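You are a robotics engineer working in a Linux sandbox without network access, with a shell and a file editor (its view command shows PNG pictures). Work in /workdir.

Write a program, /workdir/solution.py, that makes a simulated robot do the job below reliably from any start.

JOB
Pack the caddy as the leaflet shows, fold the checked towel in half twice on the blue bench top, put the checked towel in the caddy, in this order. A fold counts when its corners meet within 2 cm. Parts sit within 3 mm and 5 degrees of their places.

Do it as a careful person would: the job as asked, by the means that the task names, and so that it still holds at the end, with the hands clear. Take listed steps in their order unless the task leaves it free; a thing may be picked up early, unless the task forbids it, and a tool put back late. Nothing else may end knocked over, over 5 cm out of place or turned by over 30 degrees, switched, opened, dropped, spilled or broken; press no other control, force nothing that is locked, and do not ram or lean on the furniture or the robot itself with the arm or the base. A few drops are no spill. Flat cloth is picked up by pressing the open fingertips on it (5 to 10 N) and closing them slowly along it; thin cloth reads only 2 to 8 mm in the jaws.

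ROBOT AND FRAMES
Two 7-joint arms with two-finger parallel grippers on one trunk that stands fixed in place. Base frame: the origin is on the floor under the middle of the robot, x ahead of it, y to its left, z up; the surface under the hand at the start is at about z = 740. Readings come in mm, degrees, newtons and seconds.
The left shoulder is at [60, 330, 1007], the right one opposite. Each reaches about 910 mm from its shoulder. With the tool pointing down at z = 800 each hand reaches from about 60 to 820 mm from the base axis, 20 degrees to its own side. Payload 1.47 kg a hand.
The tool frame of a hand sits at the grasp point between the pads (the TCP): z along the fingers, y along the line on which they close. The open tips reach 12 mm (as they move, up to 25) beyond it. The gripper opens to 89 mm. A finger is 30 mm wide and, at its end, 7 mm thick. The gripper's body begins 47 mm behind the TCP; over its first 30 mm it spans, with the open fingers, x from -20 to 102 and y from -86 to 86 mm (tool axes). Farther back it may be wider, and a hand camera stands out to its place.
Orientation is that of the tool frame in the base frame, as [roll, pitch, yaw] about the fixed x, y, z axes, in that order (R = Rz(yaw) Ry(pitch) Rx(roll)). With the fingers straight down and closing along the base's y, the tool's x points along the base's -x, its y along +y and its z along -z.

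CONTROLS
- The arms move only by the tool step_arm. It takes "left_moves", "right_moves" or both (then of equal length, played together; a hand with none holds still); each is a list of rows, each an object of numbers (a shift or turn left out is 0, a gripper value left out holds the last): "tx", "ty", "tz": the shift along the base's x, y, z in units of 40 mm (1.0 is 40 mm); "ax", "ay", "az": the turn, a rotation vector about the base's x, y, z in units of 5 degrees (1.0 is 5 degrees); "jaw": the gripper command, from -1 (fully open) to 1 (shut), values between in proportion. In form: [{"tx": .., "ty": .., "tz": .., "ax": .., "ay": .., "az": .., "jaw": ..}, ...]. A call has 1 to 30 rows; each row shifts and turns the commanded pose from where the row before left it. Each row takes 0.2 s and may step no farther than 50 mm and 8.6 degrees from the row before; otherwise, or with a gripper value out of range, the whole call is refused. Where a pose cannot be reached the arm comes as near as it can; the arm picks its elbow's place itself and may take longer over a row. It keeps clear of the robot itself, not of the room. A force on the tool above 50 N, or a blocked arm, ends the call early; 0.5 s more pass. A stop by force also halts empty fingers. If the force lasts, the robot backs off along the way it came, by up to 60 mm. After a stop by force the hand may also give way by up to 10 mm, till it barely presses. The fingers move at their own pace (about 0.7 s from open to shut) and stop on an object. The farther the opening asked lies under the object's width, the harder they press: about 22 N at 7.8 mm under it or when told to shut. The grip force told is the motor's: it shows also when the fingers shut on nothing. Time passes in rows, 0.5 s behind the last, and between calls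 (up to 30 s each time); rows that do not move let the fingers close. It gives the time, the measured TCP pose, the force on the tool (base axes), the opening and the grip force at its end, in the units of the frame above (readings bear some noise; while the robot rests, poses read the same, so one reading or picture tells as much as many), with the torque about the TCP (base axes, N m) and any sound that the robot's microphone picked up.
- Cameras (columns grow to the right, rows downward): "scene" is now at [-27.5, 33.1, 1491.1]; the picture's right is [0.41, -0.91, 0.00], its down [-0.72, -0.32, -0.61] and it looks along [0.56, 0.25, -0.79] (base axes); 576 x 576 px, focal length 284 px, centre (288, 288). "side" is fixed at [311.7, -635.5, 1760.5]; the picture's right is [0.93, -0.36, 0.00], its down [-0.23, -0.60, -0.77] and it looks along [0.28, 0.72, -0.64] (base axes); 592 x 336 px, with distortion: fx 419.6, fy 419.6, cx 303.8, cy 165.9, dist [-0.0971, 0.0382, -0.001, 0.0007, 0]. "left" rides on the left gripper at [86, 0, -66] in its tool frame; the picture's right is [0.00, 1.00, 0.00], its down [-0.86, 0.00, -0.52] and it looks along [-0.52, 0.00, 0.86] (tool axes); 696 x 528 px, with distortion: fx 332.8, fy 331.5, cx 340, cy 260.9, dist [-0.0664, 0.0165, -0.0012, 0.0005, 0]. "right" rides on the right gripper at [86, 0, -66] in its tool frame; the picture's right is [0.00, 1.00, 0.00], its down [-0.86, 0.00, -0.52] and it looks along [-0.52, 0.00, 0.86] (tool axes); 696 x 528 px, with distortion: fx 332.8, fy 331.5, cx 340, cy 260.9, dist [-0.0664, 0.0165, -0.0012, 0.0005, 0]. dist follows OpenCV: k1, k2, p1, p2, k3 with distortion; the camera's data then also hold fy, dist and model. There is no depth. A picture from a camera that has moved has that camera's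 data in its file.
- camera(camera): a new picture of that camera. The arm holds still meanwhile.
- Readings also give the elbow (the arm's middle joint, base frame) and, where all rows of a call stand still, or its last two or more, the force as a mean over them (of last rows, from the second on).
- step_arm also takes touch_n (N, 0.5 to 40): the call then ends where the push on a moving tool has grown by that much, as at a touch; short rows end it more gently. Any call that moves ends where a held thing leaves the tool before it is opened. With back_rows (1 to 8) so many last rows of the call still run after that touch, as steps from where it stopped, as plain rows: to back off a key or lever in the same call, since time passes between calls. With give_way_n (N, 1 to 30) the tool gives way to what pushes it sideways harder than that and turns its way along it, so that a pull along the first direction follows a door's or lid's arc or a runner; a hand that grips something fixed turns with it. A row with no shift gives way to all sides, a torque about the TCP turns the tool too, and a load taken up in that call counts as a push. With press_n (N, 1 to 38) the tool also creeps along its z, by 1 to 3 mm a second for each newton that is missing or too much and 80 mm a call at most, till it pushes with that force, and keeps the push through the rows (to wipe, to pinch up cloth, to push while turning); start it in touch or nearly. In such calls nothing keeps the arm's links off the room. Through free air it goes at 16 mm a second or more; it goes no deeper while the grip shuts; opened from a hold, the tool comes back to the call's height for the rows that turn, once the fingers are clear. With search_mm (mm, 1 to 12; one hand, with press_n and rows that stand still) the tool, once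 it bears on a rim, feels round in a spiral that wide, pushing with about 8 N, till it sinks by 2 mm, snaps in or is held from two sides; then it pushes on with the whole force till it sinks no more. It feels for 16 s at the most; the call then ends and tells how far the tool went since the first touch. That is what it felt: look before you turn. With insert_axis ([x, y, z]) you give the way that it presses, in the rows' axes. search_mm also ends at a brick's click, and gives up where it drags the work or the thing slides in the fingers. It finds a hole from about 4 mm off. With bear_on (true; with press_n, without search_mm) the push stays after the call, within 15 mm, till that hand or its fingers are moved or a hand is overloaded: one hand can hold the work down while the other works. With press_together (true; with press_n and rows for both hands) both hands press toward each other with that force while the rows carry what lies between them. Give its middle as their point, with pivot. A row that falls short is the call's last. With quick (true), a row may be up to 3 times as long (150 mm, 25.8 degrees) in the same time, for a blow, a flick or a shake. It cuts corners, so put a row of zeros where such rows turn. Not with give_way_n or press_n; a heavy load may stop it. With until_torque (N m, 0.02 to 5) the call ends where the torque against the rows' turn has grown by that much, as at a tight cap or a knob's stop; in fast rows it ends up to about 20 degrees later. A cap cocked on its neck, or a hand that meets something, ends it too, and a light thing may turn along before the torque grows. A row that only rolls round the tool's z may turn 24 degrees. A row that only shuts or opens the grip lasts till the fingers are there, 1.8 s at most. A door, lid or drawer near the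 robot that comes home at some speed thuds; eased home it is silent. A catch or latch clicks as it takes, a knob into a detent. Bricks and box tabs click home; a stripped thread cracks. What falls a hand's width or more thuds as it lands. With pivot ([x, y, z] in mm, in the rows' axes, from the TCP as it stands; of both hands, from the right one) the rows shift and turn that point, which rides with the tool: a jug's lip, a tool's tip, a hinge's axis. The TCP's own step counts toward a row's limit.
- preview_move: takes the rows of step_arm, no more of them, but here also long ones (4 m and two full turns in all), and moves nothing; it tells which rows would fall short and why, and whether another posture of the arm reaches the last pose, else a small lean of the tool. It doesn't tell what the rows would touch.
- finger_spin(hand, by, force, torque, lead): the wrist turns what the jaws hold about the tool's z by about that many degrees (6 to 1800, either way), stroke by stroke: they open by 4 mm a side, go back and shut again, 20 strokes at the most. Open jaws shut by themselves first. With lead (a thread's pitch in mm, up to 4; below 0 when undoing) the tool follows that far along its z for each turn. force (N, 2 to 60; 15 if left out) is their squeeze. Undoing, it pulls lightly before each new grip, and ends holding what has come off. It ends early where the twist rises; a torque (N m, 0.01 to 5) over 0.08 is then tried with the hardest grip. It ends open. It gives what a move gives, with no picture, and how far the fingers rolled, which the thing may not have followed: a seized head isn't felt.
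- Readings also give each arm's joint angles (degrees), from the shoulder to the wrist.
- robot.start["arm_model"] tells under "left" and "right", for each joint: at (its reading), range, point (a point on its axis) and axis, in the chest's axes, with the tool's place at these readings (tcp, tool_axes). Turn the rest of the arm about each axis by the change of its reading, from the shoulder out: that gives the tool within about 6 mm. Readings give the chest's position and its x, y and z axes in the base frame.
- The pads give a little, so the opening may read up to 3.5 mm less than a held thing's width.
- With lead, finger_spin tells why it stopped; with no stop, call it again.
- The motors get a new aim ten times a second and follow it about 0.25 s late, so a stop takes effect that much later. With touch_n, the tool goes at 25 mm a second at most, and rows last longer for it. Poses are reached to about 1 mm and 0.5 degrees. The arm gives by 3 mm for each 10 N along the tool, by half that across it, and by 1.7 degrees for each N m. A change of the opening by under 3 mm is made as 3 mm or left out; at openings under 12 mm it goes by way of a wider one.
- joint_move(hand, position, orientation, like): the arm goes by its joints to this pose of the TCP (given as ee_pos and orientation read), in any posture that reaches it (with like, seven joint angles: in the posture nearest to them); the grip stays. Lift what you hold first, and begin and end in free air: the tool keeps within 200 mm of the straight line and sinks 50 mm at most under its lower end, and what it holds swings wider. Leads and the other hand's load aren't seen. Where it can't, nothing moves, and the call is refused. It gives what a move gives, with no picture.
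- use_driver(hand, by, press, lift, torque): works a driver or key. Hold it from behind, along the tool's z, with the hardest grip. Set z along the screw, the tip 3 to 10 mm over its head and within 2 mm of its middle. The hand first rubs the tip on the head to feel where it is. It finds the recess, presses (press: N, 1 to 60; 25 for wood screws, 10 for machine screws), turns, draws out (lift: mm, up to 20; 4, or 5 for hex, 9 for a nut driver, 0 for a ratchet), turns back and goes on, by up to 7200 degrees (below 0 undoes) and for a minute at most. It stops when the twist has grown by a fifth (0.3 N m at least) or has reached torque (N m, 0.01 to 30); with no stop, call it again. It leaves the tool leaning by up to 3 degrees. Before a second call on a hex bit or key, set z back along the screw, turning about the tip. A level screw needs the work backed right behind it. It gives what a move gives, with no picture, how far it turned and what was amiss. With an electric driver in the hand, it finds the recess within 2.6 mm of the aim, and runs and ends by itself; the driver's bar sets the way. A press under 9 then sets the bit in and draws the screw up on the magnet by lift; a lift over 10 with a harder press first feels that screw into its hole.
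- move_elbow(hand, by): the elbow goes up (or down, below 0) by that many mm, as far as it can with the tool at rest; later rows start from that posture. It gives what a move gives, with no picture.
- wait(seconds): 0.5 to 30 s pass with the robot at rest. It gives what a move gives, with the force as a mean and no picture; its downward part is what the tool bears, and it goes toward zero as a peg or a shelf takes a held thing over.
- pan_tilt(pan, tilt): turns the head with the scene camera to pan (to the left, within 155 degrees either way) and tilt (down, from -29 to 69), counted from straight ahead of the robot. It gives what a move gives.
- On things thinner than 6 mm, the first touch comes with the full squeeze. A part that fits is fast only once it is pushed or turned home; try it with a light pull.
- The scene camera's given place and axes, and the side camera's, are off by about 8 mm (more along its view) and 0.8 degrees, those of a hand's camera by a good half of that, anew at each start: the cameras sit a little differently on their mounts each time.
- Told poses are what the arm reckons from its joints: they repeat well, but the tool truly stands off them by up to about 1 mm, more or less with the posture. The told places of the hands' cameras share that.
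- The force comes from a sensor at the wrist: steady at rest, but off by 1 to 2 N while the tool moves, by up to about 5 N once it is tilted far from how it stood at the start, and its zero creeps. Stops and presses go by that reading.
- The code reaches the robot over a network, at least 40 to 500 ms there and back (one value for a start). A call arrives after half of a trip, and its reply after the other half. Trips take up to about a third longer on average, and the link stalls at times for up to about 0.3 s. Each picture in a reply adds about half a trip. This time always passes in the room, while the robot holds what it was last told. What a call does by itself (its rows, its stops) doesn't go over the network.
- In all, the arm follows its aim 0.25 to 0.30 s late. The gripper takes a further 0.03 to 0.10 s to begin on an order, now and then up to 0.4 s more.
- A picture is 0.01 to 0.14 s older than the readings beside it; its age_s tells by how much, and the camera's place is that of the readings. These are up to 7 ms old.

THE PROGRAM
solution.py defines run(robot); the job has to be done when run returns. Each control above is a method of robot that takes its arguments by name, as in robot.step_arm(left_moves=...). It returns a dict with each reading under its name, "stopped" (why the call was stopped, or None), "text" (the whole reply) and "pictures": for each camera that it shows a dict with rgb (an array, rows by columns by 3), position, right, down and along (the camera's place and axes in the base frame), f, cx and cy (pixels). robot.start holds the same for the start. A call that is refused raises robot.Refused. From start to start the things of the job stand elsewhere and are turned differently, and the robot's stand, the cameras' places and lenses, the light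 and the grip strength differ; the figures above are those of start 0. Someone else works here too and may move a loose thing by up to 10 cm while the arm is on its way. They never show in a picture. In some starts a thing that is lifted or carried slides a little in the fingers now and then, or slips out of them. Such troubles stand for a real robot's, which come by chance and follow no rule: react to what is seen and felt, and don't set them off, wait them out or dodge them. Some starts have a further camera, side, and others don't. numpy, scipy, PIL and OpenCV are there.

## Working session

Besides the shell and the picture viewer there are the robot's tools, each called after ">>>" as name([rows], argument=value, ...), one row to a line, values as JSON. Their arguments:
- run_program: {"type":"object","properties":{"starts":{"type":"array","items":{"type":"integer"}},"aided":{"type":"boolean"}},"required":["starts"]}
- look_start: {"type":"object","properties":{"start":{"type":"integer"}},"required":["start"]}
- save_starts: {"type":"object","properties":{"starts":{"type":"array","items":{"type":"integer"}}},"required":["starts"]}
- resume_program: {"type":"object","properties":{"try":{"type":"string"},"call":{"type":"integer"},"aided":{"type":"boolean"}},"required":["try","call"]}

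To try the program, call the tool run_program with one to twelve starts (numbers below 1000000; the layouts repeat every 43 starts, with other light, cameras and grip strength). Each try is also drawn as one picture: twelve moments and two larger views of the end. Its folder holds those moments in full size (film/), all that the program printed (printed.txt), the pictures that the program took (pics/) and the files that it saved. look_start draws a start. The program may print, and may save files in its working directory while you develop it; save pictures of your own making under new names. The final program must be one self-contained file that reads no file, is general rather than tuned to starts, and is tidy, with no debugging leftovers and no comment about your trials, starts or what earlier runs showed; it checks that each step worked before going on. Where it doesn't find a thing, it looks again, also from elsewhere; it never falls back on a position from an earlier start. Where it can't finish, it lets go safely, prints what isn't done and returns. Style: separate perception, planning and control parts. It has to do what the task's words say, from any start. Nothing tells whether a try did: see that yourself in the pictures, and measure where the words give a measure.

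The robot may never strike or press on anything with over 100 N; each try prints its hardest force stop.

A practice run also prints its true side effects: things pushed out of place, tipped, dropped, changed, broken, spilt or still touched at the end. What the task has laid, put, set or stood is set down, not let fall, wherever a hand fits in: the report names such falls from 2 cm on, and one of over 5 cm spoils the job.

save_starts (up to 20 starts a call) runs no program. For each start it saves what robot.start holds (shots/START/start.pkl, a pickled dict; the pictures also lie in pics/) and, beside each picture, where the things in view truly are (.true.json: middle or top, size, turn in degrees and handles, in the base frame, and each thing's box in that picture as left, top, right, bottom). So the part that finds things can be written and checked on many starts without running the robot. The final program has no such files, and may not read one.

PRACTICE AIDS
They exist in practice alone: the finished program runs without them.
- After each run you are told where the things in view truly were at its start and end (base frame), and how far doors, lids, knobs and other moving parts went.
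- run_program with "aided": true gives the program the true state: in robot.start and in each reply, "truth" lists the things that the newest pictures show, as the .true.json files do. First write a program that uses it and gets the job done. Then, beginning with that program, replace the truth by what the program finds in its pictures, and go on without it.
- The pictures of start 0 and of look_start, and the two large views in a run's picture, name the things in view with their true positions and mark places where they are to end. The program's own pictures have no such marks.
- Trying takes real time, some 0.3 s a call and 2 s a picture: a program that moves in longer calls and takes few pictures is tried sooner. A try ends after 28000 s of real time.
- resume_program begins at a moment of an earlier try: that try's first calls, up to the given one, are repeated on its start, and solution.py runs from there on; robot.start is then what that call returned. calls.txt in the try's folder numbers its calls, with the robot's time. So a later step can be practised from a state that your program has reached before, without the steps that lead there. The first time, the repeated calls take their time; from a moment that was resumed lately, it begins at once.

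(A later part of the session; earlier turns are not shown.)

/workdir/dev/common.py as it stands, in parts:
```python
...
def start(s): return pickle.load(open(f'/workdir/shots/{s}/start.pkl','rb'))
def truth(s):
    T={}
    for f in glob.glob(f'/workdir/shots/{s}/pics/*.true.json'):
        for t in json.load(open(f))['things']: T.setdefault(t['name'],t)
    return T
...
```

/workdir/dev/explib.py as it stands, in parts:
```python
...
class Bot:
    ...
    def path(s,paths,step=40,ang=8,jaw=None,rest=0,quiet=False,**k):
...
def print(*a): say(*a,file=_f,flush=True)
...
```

View /workdir/view/a.png

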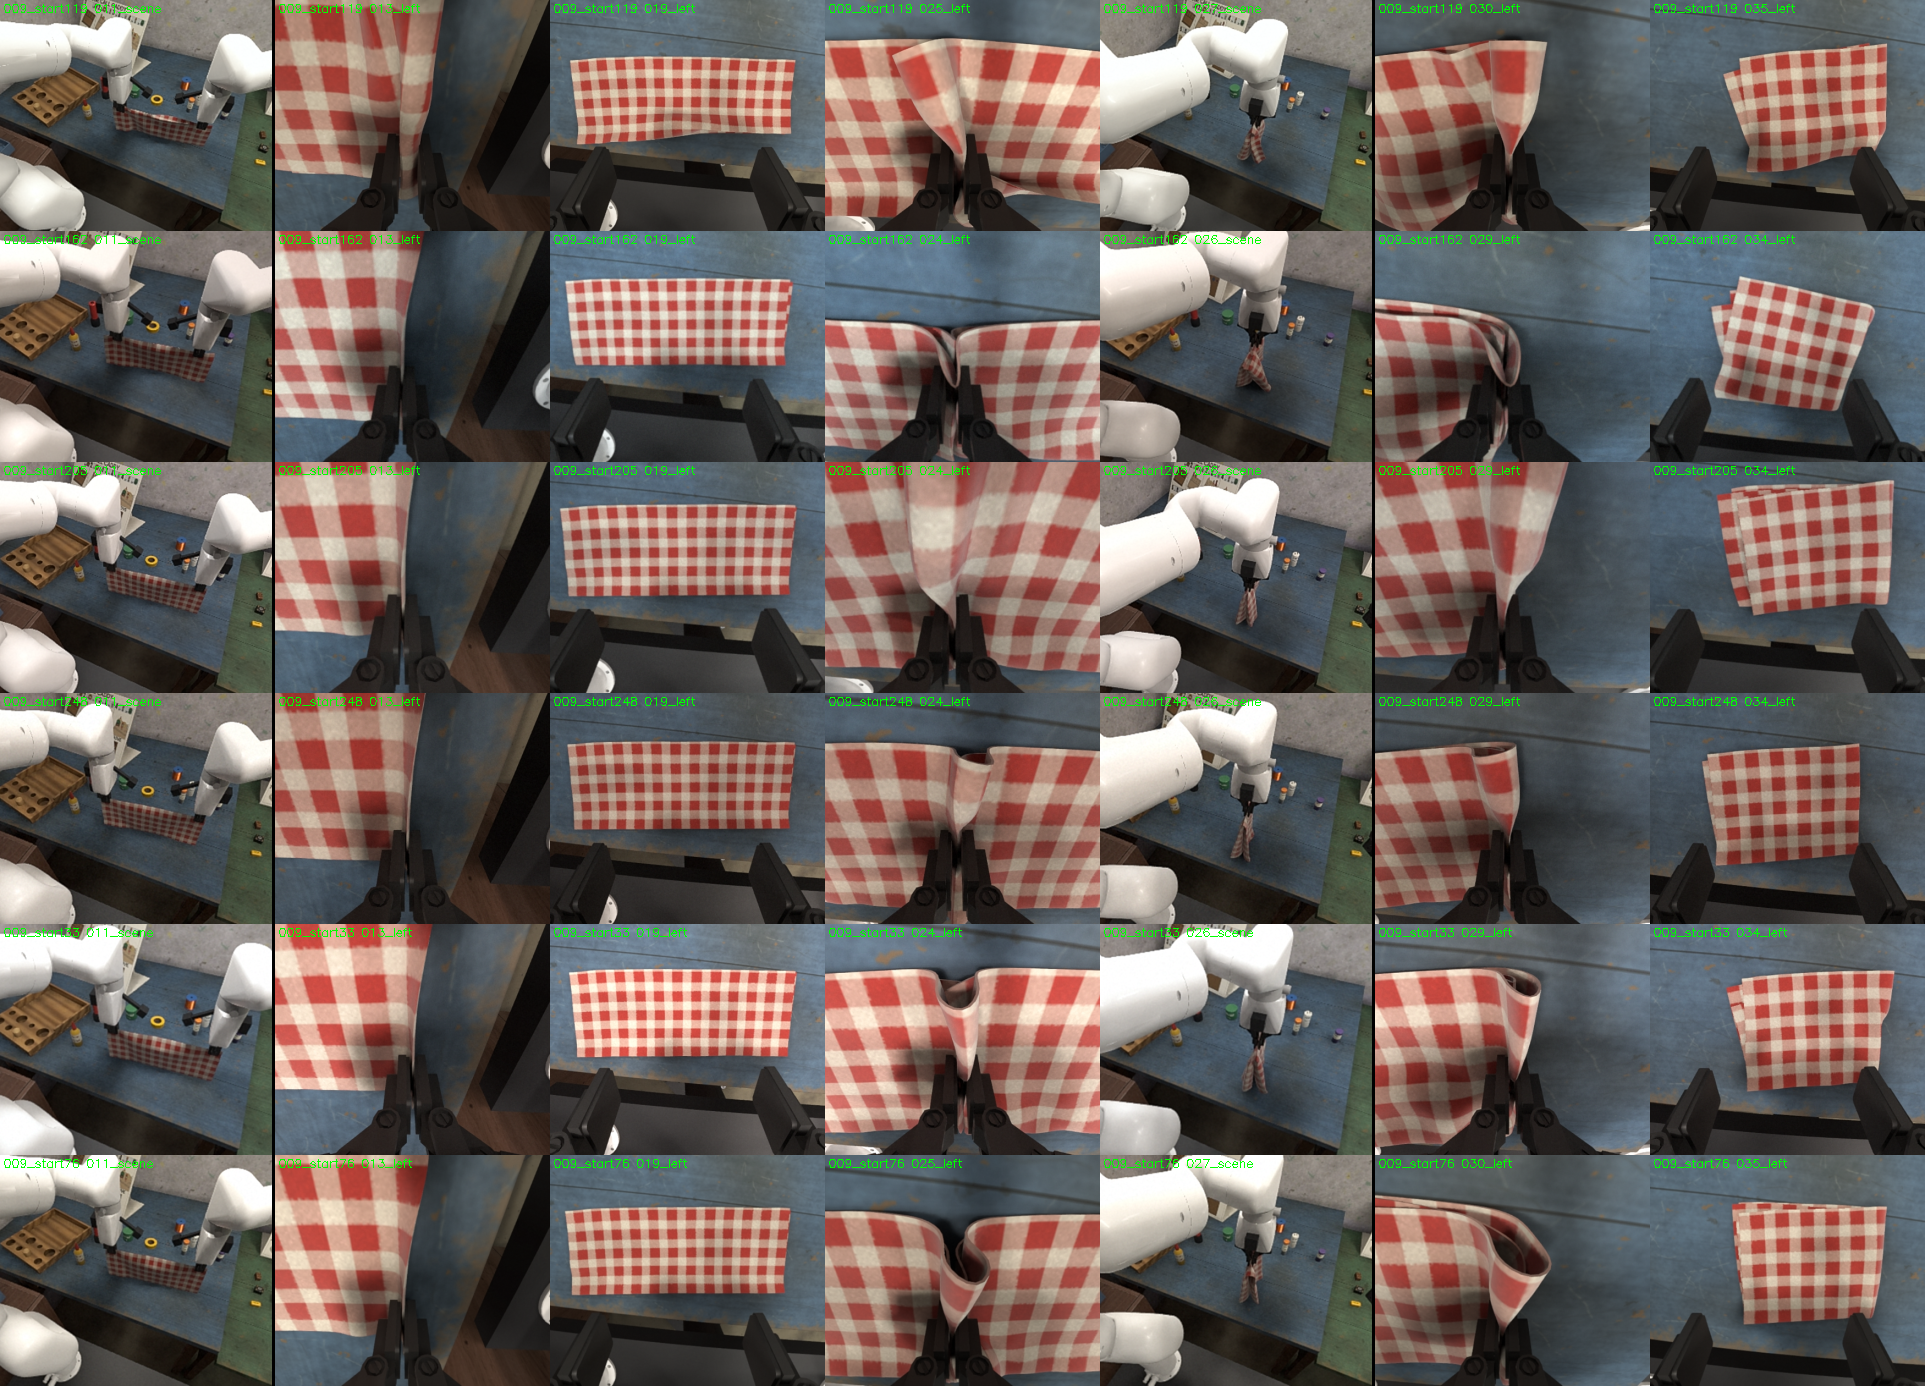

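```bash
cd /workdir; ls; ls dev; ls runs | tail -30; cat dev/common.py; cat dev/explib.py
```

```text
dev
pics
runs
shots
solution.py
start0
view
ba0.py
common.py
draw0.py
explib.py
keys.py
lastpics.py
m0.npy
multi.py
004_start0
005_start0
006_start42
008_start119
008_start162
008_start205
008_start248
008_start291
008_start33
008_start334
008_start76
009_start119
009_start162
009_start205
009_start248
009_start33
009_start76
import pickle, json, glob, numpy as np, cv2
def start(s): return pickle.load(open(f'/workdir/shots/{s}/start.pkl','rb'))
def truth(s):
    T={}
    for f in glob.glob(f'/workdir/shots/{s}/pics/*.true.json'):
        for t in json.load(open(f))['things']: T.setdefault(t['name'],t)
    return T
def save(name,rgb): cv2.imwrite(f'/workdir/view/{name}.png',np.ascontiguousarray(rgb[...,::-1]) if rgb.ndim==3 else rgb)
def grid(ims,n):
    h=max(i.shape[0] for i in ims); w=max(i.shape[1] for i in ims)
    r=(len(ims)+n-1)//n
    o=np.zeros((r*h,n*w,3),np.uint8)
    for k,i in enumerate(ims):
        if i.ndim==2: i=np.dstack([i]*3)
        o[k//n*h:k//n*h+i.shape[0],k%n*w:k%n*w+i.shape[1]]=i
    return o
def project(pic,P):
    P=np.asarray(P,float); d=P-np.asarray(pic['position'])
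    z=d@np.asarray(pic['along']); x=d@np.asarray(pic['right'])/z; y=d@np.asarray(pic['down'])/z
    if 'dist' in pic:
        k1,k2,p1,p2,k3=pic['dist']; r=x*x+y*y; g=1+k1*r+k2*r*r+k3*r**3
        x,y=x*g+2*p1*x*y+p2*(r+2*x*x),y*g+p1*(r+2*y*y)+2*p2*x*y
    u=pic['cx']+pic['f']*x; v=pic['cy']+pic.get('fy',pic['f'])*y
    u=np.where(z>0,u,-1e4)
    return np.stack([u,v],-1)
def rect(pic,c,yaw,z,hw,hh,s=1.0):
    a=np.radians(yaw); ex=np.array([np.cos(a),np.sin(a)]); ey=np.array([-np.sin(a),np.cos(a)])
    X,Y=np.meshgrid(np.arange(-hw*s,hw*s)/s,-np.arange(-hh*s,hh*s)/s)
    P=np.dstack([c[0]+X*ex[0]+Y*ey[0],c[1]+X*ex[1]+Y*ey[1],np.full(X.shape,float(z))])
    uv=project(pic,P).astype(np.float32)
    return cv2.remap(pic['rgb'],uv[...,0],uv[...,1],cv2.INTER_CUBIC)
def loadpic(run,n):
    p=json.load(open(f'/workdir/runs/{run}/pics/{n}.json')); p['rgb']=cv2.imread(f'/workdir/runs/{run}/pics/{n}.png')[...,::-1].copy(); return p
import numpy as np, time, pickle
from scipy.spatial.transform import Rotation as Rot
SH={'left':np.array([60.,330.]),'right':np.array([60.,-330.])}
def rot(p): return Rot.from_euler('xyz',[180+p[5],-p[4],p[3]],degrees=True).as_matrix()
def wrap(a): return (a+180)%360-180
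def P(x,y,z,az=0,t=0,r=0): return np.array([x,y,z,az,t,r],float)
def jawof(w): return float(np.clip(1-2*w/89.,-1,1))
class Bot:
    def __init__(s,robot):
        s.r=robot; s.last=robot.start; s.log=[]; s.truth=robot.start.get('truth')
        if 'left_ee_pos' not in s.last: s.last=robot.wait(seconds=.5)
    def pose(s,h):
        p=s.last[h+'_ee_pos']; o=s.last[h+'_orientation']
        d=np.array(p[:2])-SH[h]; rad=np.degrees(np.arctan2(d[1],d[0]))
        return np.array([*p,rad+wrap(o[2]-rad),-o[1],wrap(o[0]-180)])
    def step(s,**k):
        s.last=s.r.step_arm(**k)
        if s.last['stopped']: print('STOP',s.last['stopped'])
        return s.last
    def path(s,paths,step=40,ang=8,jaw=None,rest=0,quiet=False,**k):
        rows={h:[] for h in paths}; cur={h:s.pose(h) for h in paths}
        for i in range(len(next(iter(paths.values())))):
            n=1
            for h in paths:
                d=paths[h][i]-cur[h]; n=max(n,int(np.ceil(np.linalg.norm(d[:3])/step)),int(np.ceil(np.linalg.norm(d[3:])/ang)))
            for h in paths:
                a=cur[h]
                for j in range(1,n+1):
                    b=cur[h]+(paths[h][i]-cur[h])*j/n
                    w=Rot.from_matrix(rot(b)@rot(a).T).as_rotvec(degrees=True)
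                    r=dict(zip(['tx','ty','tz','ax','ay','az'],map(float,np.r_[(b-a)[:3]/40,w/5])))
                    if jaw is not None: r['jaw']=jawof(jaw)
                    rows[h].append(r); a=b
                cur[h]=paths[h][i]
        for h in rows: rows[h]+=[{'tx':0.}]*rest
        N=len(next(iter(rows.values())))
        for i in range(0,N,30):
            s.step(**{h+'_moves':rows[h][i:i+30] for h in rows},**k)
            if s.last['stopped']: break
        if not quiet:
            for h in paths: s.show(h,paths[h][-1])
        return s.last
    def show(s,h,goal=None):
        L=s.last
        print(h,'t',L['t'],np.round(s.pose(h),1).tolist(),'' if goal is None else 'err %s'%np.round(s.pose(h)-goal,1).tolist(),'q',np.round(L[h+'_joint angles']).astype(int).tolist(),'F',L[h+'_contact_force'],'w',L[h+'_grip_width'],L[h+'_gripper_force'])
    def move(s,h,*p,**k): return s.path({h:list(p)},**k)
    def home(s,h,p):
        d=p[:2]-SH[h]; a=np.degrees(np.arctan2(d[1],d[0]))*(-1 if h=='left' else 1)
        s.last=s.r.joint_move(hand=h,position=list(map(float,p[:3])),orientation=[180+p[5],-p[4],p[3]],like=[a,-10,0,110,0,70,0]); s.show(h,p)
    def cam(s,*cs):
        for c in cs:
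            r=s.r.camera(camera=c); s.log.append(r); s.truth=r.get('truth')
        return r
    def towel(s):
        for t in s.truth or []:
            if t['name']=='checked towel': print('TOWEL',t.get('own_corners'),t.get('top_z'),t.get('lies_open')); return np.array(t['own_corners'])
    def dump(s,name='log.pkl'): pickle.dump(s.log,open(name,'wb'))
    def grip(s,hs,w0,w1,n,**k):
        rows=[{'jaw':jawof(w)} for w in np.linspace(w0,w1,n+1)[1:]]
        s.step(**{h+'_moves':rows for h in hs},**k)
        for h in hs: s.show(h)
_f=open('log.txt','w'); say=print
def print(*a): say(*a,file=_f,flush=True)
Z=835
def tip(q,z,az,t=0,r=0):
    p=P(q[0],q[1],Z+z,az,t,r); R=rot(p); p[:3]-=R[:,2]*24.5; p[2]+=15*abs(R[2,0])+7*abs(R[2,1]); return p
def pinch(b,G,A,W,F=7,step=5,T=None):
    T=T or {h:0 for h in G}
    b.path({h:[tip(G[h],100,A[h],T[h]),tip(G[h],14,A[h],T[h])] for h in G},jaw=W,quiet=True)
    for h in G: b.move(h,tip(G[h],-16,A[h],T[h]),step=2.5,touch_n=3,quiet=True)
    ws=[W]*3+list(np.arange(W-step,13,-step))+[0]*4
    b.step(**{h+'_moves':[{'jaw':jawof(w)} for w in ws] for h in G},press_n=F)
    for h in G: b.show(h)
    return [b.last[h+'_grip_width'] for h in G]
```

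```bash
cd /workdir; cat dev/ba0.py; cat dev/lastpics.py; cat dev/multi.py; cat dev/keys.py; tail -60 solution.py
```

```text
from common import *
from scipy.spatial.transform import Rotation as Rot
from scipy.optimize import least_squares
from scipy.ndimage import map_coordinates
def corr(p,m):
    R=np.column_stack([p['right'],p['down'],p['along']]); R2=R@Rot.from_rotvec(np.radians(m[3:6])).as_matrix()
    q=dict(p); q['position']=np.array(p['position'])+R@m[:3]; q['right'],q['down'],q['along']=R2.T; return q
if __name__=='__main__':
  pics=[loadpic('004_start0',n+'_left') for n in ['000','015','017','020','003']]+[loadpic('005_start0',n+'_left') for n in ['028','031','034']]
  H=np.array([[-93,127,17.5],[31,127,14.5],[93,127,20.5],[-93,65,24.5],[-31,65,11.7],[31,65,22.5],[93,65,13.5]])
  def world(x,L):
    a=np.radians(x[8]); c,s=np.cos(a),np.sin(a)
    return np.stack([x[6]+c*L[:,0]-s*L[:,1],x[7]+s*L[:,0]+c*L[:,1],x[9]+0*L[:,0]],-1)
  th=np.arange(40)*2*np.pi/40
  def model(x,dr=0):
    h=x[10:31].reshape(7,3)
    L=np.concatenate([np.stack([a+(r+dr)*np.cos(th),b+(r+dr)*np.sin(th)],-1) for a,b,r in h]); return world(x,L)
  x=np.r_[np.zeros(6),438,597,180,867,H.ravel()]
  obs=[]
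  for it,rng in enumerate([14,10,6,3,2,2]):
    obs=[]
    for p in pics:
        q=corr(p,x); uv=project(q,model(x)); n=project(q,model(x,.5))-uv
        t=np.roll(uv.reshape(7,40,2),-1,1)-np.roll(uv.reshape(7,40,2),1,1); t=t.reshape(-1,2); nn=np.stack([t[:,1],-t[:,0]],-1); nn*=np.sign((nn*n).sum(1))[:,None]; n=nn/np.linalg.norm(nn,axis=1)[:,None]
        g=cv2.GaussianBlur(p['rgb'][...,0].astype(np.float32),(0,0),.7)
        s=np.arange(-rng-1,rng+1.01,.25); S=uv[:,None]+s[None,:,None]*n[:,None]
        v=map_coordinates(g,[S[...,1],S[...,0]],order=3,cval=np.nan,prefilter=True) if 0 else cv2.remap(g,S[...,0].astype(np.float32),S[...,1].astype(np.float32),cv2.INTER_CUBIC)
        d=v[:,8:]-v[:,:-8]; k=d.argmax(1); ok=(d.max(1)>12)&(k>0)&(k<d.shape[1]-1)&(uv[:,0]>10)&(uv[:,0]<686)&(uv[:,1]>10)&(uv[:,1]<518)
        obs.append((uv+s[4:-4][k][:,None]*n,n,ok))
    def res(x):
        r=[]
        for p,(o,n,ok) in zip(pics,obs):
            r.append(((project(corr(p,x),model(x))-o)*n).sum(1)[ok])
        h=x[10:31].reshape(7,3); d=h-H
        r.append(np.r_[100*(d[:,0].mean()),100*(d[:,1].mean()),100*(d[:3,1]*H[:3,0]).sum()/100+100*(d[3:,1]*H[3:,0]).sum()/100, d.ravel()*(3 if it<3 else .001)])
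        return np.concatenate(r)
    s=least_squares(res,x,loss='soft_l1',f_scale=.4); x=s.x
    print(np.round(x[:10],2),np.median(abs(s.fun)),[int(o[2].sum()) for o in obs])
  print(np.round(x[10:].reshape(7,3),2))
  for p,(o,n,ok) in zip(pics,obs):
    r=((project(corr(p,x),model(x))-o)*n).sum(1)[ok]; print(np.round(np.linalg.lstsq(n[ok],r,rcond=None)[0],2),r.std().round(2))
  np.save('m0.npy',x)
import sys,glob,os
from common import *
r=sorted(glob.glob('/workdir/runs/*'))[-1] if len(sys.argv)<2 or sys.argv[1]=='-' else glob.glob('/workdir/runs/'+sys.argv[1]+'*')[0]
sc=float(sys.argv[2]) if len(sys.argv)>2 else .6
fs=[f for f in sorted(glob.glob(r+'/pics/*.png')) if not os.path.basename(f).startswith('000')]
if len(sys.argv)>3:
    a=sys.argv[3]
    fs=fs[slice(*[int(k) if k else None for k in a.split(':')])] if ':' in a else [f for f in fs if os.path.basename(f)[:3] in a.split(',')]
ims=[]
for f in fs:
    im=cv2.imread(f)[...,::-1]
    if 'scene' in f: im=cv2.resize(im[120:400,130:460],None,fx=1.88,fy=1.88,interpolation=cv2.INTER_CUBIC)
    im=cv2.resize(im,None,fx=sc,fy=sc,interpolation=cv2.INTER_AREA); cv2.putText(im,os.path.basename(f)[:-4],(3,12),0,.45,(0,255,0)); ims.append(im)
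save('a',grid(ims,int(sys.argv[4]) if len(sys.argv)>4 else 4)); print(r,len(fs))
import sys,glob,os
from common import *
n=int(sys.argv[1]); sc=float(sys.argv[2]); sl=slice(*[int(k) if k else None for k in sys.argv[3].split(':')])
ims=[]
for r in sorted(glob.glob('/workdir/runs/*'))[-n:]:
    fs=[f for f in sorted(glob.glob(r+'/pics/*.png')) if not os.path.basename(f).startswith('000')][sl]
    for f in fs:
        im=cv2.imread(f)[...,::-1]
        if 'scene' in f: im=cv2.resize(im[120:400,130:460],None,fx=1.5,fy=1.5,interpolation=cv2.INTER_CUBIC)
        else: im=im[60:480,100:600]
        im=cv2.resize(im,None,fx=sc,fy=sc,interpolation=cv2.INTER_AREA); cv2.putText(im,r.split('/')[-1]+' '+os.path.basename(f)[:-4],(3,12),0,.4,(0,255,0)); ims.append(im)
save('a',grid(ims,int(sys.argv[4]) if len(sys.argv)>4 else len(fs)))
KEYS= {288.0: 0, 245.2: 1, 244.6: 2, 272.6: 3, 254.3: 4, 257.9: 5, 251.1: 6, 259.9: 7, 233.5: 8, 253.0: 9, 247.6: 10, 280.8: 11}
        d=p[:2]-SH[h]; a=np.degrees(np.arctan2(d[1],d[0]))*(-1 if h=='left' else 1)
        s.last=s.r.joint_move(hand=h,position=list(map(float,p[:3])),orientation=[180+p[5],-p[4],p[3]],like=[a,-10,0,110,0,70,0]); s.show(h,p)
    def cam(s,*cs):
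        for c in cs:
            r=s.r.camera(camera=c); s.log.append(r); s.truth=r.get('truth')
        return r
    def towel(s):
        for t in s.truth or []:
            if t['name']=='checked towel': print('TOWEL',t.get('own_corners'),t.get('top_z'),t.get('lies_open')); return np.array(t['own_corners'])
    def dump(s,name='log.pkl'): pickle.dump(s.log,open(name,'wb'))
    def grip(s,hs,w0,w1,n,**k):
        rows=[{'jaw':jawof(w)} for w in np.linspace(w0,w1,n+1)[1:]]
        s.step(**{h+'_moves':rows for h in hs},**k)
        for h in hs: s.show(h)
_f=open('log.txt','w'); say=print
def print(*a): say(*a,file=_f,flush=True)
Z=835
def tip(q,z,az,t=0,r=0):
    p=P(q[0],q[1],Z+z,az,t,r); R=rot(p); p[:3]-=R[:,2]*24.5; p[2]+=15*abs(R[2,0])+7*abs(R[2,1]); return p
def pinch(b,G,A,W,F=7,step=5,T=None):
    T=T or {h:0 for h in G}
    b.path({h:[tip(G[h],100,A[h],T[h]),tip(G[h],14,A[h],T[h])] for h in G},jaw=W,quiet=True)
    for h in G: b.move(h,tip(G[h],-16,A[h],T[h]),step=2.5,touch_n=3,quiet=True)
    ws=[W]*3+list(np.arange(W-step,13,-step))+[0]*4
    b.step(**{h+'_moves':[{'jaw':jawof(w)} for w in ws] for h in G},press_n=F)
    for h in G: b.show(h)
    return [b.last[h+'_grip_width'] for h in G]
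KEYS= {288.0: 0, 245.2: 1, 244.6: 2, 272.6: 3, 254.3: 4, 257.9: 5, 251.1: 6, 259.9: 7, 233.5: 8, 253.0: 9, 247.6: 10, 280.8: 11}
def run(robot):
    b=Bot(robot)
    k=KEYS[robot.start['pictures']['scene']['f']]
    V=[(60,25,60,0,7),(50,25,75,0,7),(70,35,85,0,10),(60,50,60,25,10),(60,25,75,-25,7),(45,20,50,0,10)][k]
    W,iv,W2,off,F=V
    c=b.towel()[:,:2]
    b.home('left',P(400,380,1100,0)); b.home('right',P(350,-30,1100,0))
    u=c[1]-c[0]+c[2]-c[3]; u/=np.linalg.norm(u); v=np.array([-u[1],u[0]]); az=np.degrees(np.arctan2(u[1],u[0]))
    G={'left':(c[3]+c[2])/2-v*iv,'right':(c[0]+c[1])/2+v*iv}; A={'left':az-90,'right':az+90}
    w=pinch(b,G,A,W,F)
    b.path({h:[tip(G[h],130,A[h])] for h in G},step=15)
    b.cam('scene'); b.towel()
    b.path({h:[tip(G[h]+u*d,z,A[h]) for d,z in [(40,135),(20,105),(-70,20),(-110,8)]] for h in G},step=15)
    b.cam('left'); b.towel()
    b.grip(G,0,30,2)
    b.path({h:[tip(G[h]+u*d,z,A[h]) for d,z in [(-160,10),(-160,120)]] for h in G},step=15,quiet=True)
    m=(G['left']+G['right'])/2-u*70
    b.path({'left':[P(*(m-u*20),Z+200,az,20)],'right':[P(350,-200,1100,40)]},jaw=89,quiet=True)
    b.cam('left'); c=b.towel(); say(V,'w',w,'gaps',c[0]-c[1],c[3]-c[2]); c=c[:,:2]
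    v=c[3]+c[2]-c[1]-c[0]; v/=np.linalg.norm(v); u=np.array([v[1],-v[0]]); az=np.degrees(np.arctan2(u[1],u[0]))
    G={'left':c.mean(0)-u*(68-off)}; A={'left':az}
    w=pinch(b,G,A,W2,F)
    b.cam('left')
    b.path({h:[tip(G[h],175,A[h])] for h in G},step=15)
    b.path({'right':[P(*(G['left']+[-150,-230]),Z+200,20+180-60,-20)]}) if 0 else None
    b.cam('scene'); b.towel()
    b.path({h:[tip(G[h]+v*d,z,A[h]) for d,z in [(70,175),(50,140),(-70,25),(-120,10)]] for h in G},step=15)
    b.cam('left'); b.towel()
    b.grip(G,0,30,2)
    b.path({h:[tip(G[h]+v*d,z,A[h]) for d,z in [(-175,13),(-175,120)]] for h in G},step=15,quiet=True)
    b.move('left',P(*(G['left']-v*50-u*20),Z+130,az,20),jaw=89)
    b.cam('left'); c=b.towel(); say('w',w,'gaps',(c-c[1]).tolist())
```

View /workdir/start0/pics/000_scene.png

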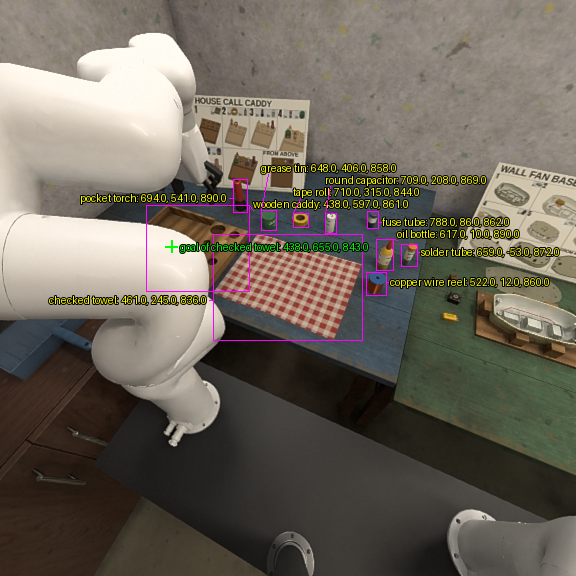

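```bash
cd /workdir; python -c "
import sys; sys.path.insert(0,'dev')
from common import *
T=truth(0)
for k,v in T.items(): print(k,{a:b for a,b in v.items() if a not in ('name','box')})
s=start(0); print(s.keys()); print(s['arm_model']['left']); print({k:v for k,v in s['pictures']['left'].items() if k!='rgb'}); print(s['text'][:1500])
"; ls runs/004_start0/pics runs/005_start0/pics runs/006_start42/pics
```

```text
wooden caddy {'centre': [438.0, 597.0, 861.0], 'size': [256.0, 316.0, 52.0], 'yaw': -180.0, 'tilt': 0, 'foot_top_z': [835.0, 887.0]}
oil bottle {'centre': [617.0, 10.0, 890.0], 'size': [34.0, 34.0, 110.0], 'yaw': -10.0, 'tilt': 0, 'foot_top_z': [835.0, 945.0]}
tape roll {'centre': [710.0, 315.0, 844.0], 'size': [54.0, 54.0, 19.0], 'yaw': -61.0, 'tilt': 0, 'foot_top_z': [835.0, 854.0]}
round capacitor {'centre': [709.0, 208.0, 869.0], 'size': [28.0, 28.0, 69.0], 'yaw': -133.0, 'tilt': 0, 'foot_top_z': [835.0, 904.0]}
pocket torch {'centre': [694.0, 541.0, 890.0], 'size': [40.0, 40.0, 110.0], 'yaw': -88.0, 'tilt': 0, 'foot_top_z': [835.0, 945.0]}
grease tin {'centre': [648.0, 406.0, 858.0], 'size': [48.0, 48.0, 47.0], 'yaw': 0.0, 'tilt': 0, 'foot_top_z': [835.0, 882.0]}
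solder tube {'centre': [659.0, -53.0, 872.0], 'size': [23.0, 23.0, 75.0], 'yaw': 126.0, 'tilt': 0, 'foot_top_z': [835.0, 910.0]}
copper wire reel {'centre': [522.0, 12.0, 860.0], 'size': [44.0, 44.0, 50.0], 'yaw': -94.0, 'tilt': 0, 'foot_top_z': [835.0, 885.0]}
fuse tube {'centre': [788.0, 86.0, 862.0], 'size': [27.0, 27.0, 54.0], 'yaw': 18.0, 'tilt': 0, 'foot_top_z': [835.0, 889.0]}
checked towel {'centre': [461.0, 245.0, 836.0], 'corners': [[324.0, 423.0, 836.0], [321.0, 66.0, 836.0], [600.0, 68.0, 836.0], [594.0, 422.0, 836.0]], 'top_z': 846.0, 'own_corners': [[321.0, 66.0, 836.0], [600.0, 68.0, 836.0], [594.0, 422.0, 836.0], [324.0, 423.0, 836.0]], 'lies_open': 0.99}
blue bench top {'top': [685.0, 445.0, 835.0], 'size': [1080.0, 810.0], 'yaw': -90.0}
caddy {'top': [438.0, 655.0, 843.0], 'size': [238.0, 182.0], 'yaw': -180.0}
dict_keys(['stopped', 'text', 't', 'left_ee_pos', 'left_orientation', 'left_contact_force', 'left_wrist_torque', 'left_grip_width', 'left_gripper_force', 'left_joint angles', 'left_elbow', 'right_ee_pos', 'right_orientation', 'right_contact_force', 'right_wrist_torque', 'right_grip_width', 'right_gripper_force', 'right_joint angles', 'right_elbow', 'chest position', 'chest axes', 'head pan, tilt', 'pictures', 'arm_model'])
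{'at': [-73.24, -24.97, 40.84, 114.74, 16.06, 84.87, 143.34], 'range': [[-175.0, 175.0], [-116.0, 118.0], [-175.0, 175.0], [-3.0, 181.0], [-175.0, 175.0], [-95.0, 178.0], [-175.0, 175.0]], 'point': [[60.0, 330.0, 0.0], [60.0, 330.0, 0.0], [24.3, 211.6, 265.6], [67.6, 236.2, 282.4], [359.5, 426.4, 325.9], [359.5, 426.4, 325.9], [420.5, 471.8, 228.9]], 'axis': [[0.0, 0.0, -1.0], [-0.9575, 0.2884, 0.0], [0.1217, 0.4042, -0.9065], [-0.5534, 0.7859, 0.276], [-0.7993, -0.5942, 0.0894], [-0.5966, 0.8025, 0.0005], [0.0003, -0.0004, 1.0]], 'slides': [False, False, False, False, False, False, False], 'tcp': [420.4, 471.9, 79.1], 'tool_axes': [[-1.0, 0.0006, 0.0003], [0.0006, 1.0, 0.0004], [-0.0003, 0.0004, -1.0]]}
{'position': array([ 334.1,  472.1, 1152. ]), 'right': array([7.e-04, 1.e+00, 5.e-04]), 'down': array([ 0.8562, -0.0009,  0.5166]), 'along': array([ 0.5166, -0.    , -0.8562]), 'f': 332.8, 'cx': 340.0, 'cy': 260.9, 'fy': 331.5, 'dist': array([-0.0664,  0.0165, -0.0012,  0.0005,  0.    ]), 'model': 'radial', 'age_s': 0.101}
t: 0.0
left_ee_pos: [420.3, 472.0, 1086.1]
left_orientation: [-180.0, 0.0, 180.0]
left_contact_force: [0.0, 0.0, 0.0]
left_wrist_torque: [0.0, 0.0, 0.0]
left_grip_width: 88.8
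left_gripper_force: 0.1
left_joint angles: [-73.2, -25.0, 40.8, 114.7, 16.1, 84.9, 143.3]
left_elbow: [67.9, 235.9, 1289.0]
right_ee_pos: [344.7, -402.4, 1165.2]
right_orientation: [180.0, 0.1, 180.0]
right_contact_force: [0.0, 0.0, 0.0]
right_wrist_torque: [0.0, 0.0, 0.0]
right_grip_width: 88.8
right_gripper_force: 0.0
right_joint angles: [66.3, -53.8, -37.1, 110.0, -32.1, 113.6, -152.1]
right_elbow: [3.9, -535.8, 1214.0]
chest position: [-0.1, -0.3, 1006.8]
chest axes: [[1.0, 0.0, 0.0], [0.0, 1.0, 0.0], [0.0, 0.0, 1.0]]
head pan, tilt: [23.9, 52.1]
runs/004_start0/pics:
000_left.json
000_left.png
000_right.json
000_right.png
000_scene.json
000_scene.png
000_side.json
000_side.png
003_left.json
003_left.png
005_left.json
005_left.png
008_left.json
008_left.png
010_left.json
010_left.png
015_left.json
015_left.png
017_left.json
017_left.png
020_left.json
020_left.png
022_left.json
022_left.png
025_left.json
025_left.png
027_scene.json
027_scene.png

runs/005_start0/pics:
000_left.json
000_left.png
000_right.json
000_right.png
000_scene.json
000_scene.png
000_side.json
000_side.png
028_left.json
028_left.png
031_left.json
031_left.png
034_left.json
034_left.png
036_left.json
036_left.png
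038_left.json
038_left.png
040_left.json
040_left.png
046_left.json
046_left.png
050_left.json
050_left.png
053_left.json
053_left.png
061_left.json
061_left.png
066_left.json
066_left.png
070_left.json
070_left.png
075_left.json
075_left.png
084_right.json
084_right.png
088_right.json
088_right.png
091_right.json
091_right.png
095_right.json
095_right.png
098_right.json
098_right.png
102_right.json
102_right.png

runs/006_start42/pics:
000_left.json
000_left.png
000_right.json
000_right.png
000_scene.json
000_scene.png
000_side.json
000_side.png
017_left.json
017_left.png
018_right.json
018_right.png
023_left.json
023_left.png
026_left.json
026_left.png
027_right.json
027_right.png
029_left.json
029_left.png
030_scene.json
030_scene.png
032_scene.json
032_scene.png
033_side.json
033_side.png
035_left.json
035_left.png
037_right.json
037_right.png
038_scene.json
038_scene.png
042_left.json
042_left.png
043_right.json
043_right.png
044_scene.json
044_scene.png
```

```bash
cd /workdir/dev; python lastpics.py 004_start0 0.7 0:9 3
```

```text
/workdir/runs/004_start0 9
```

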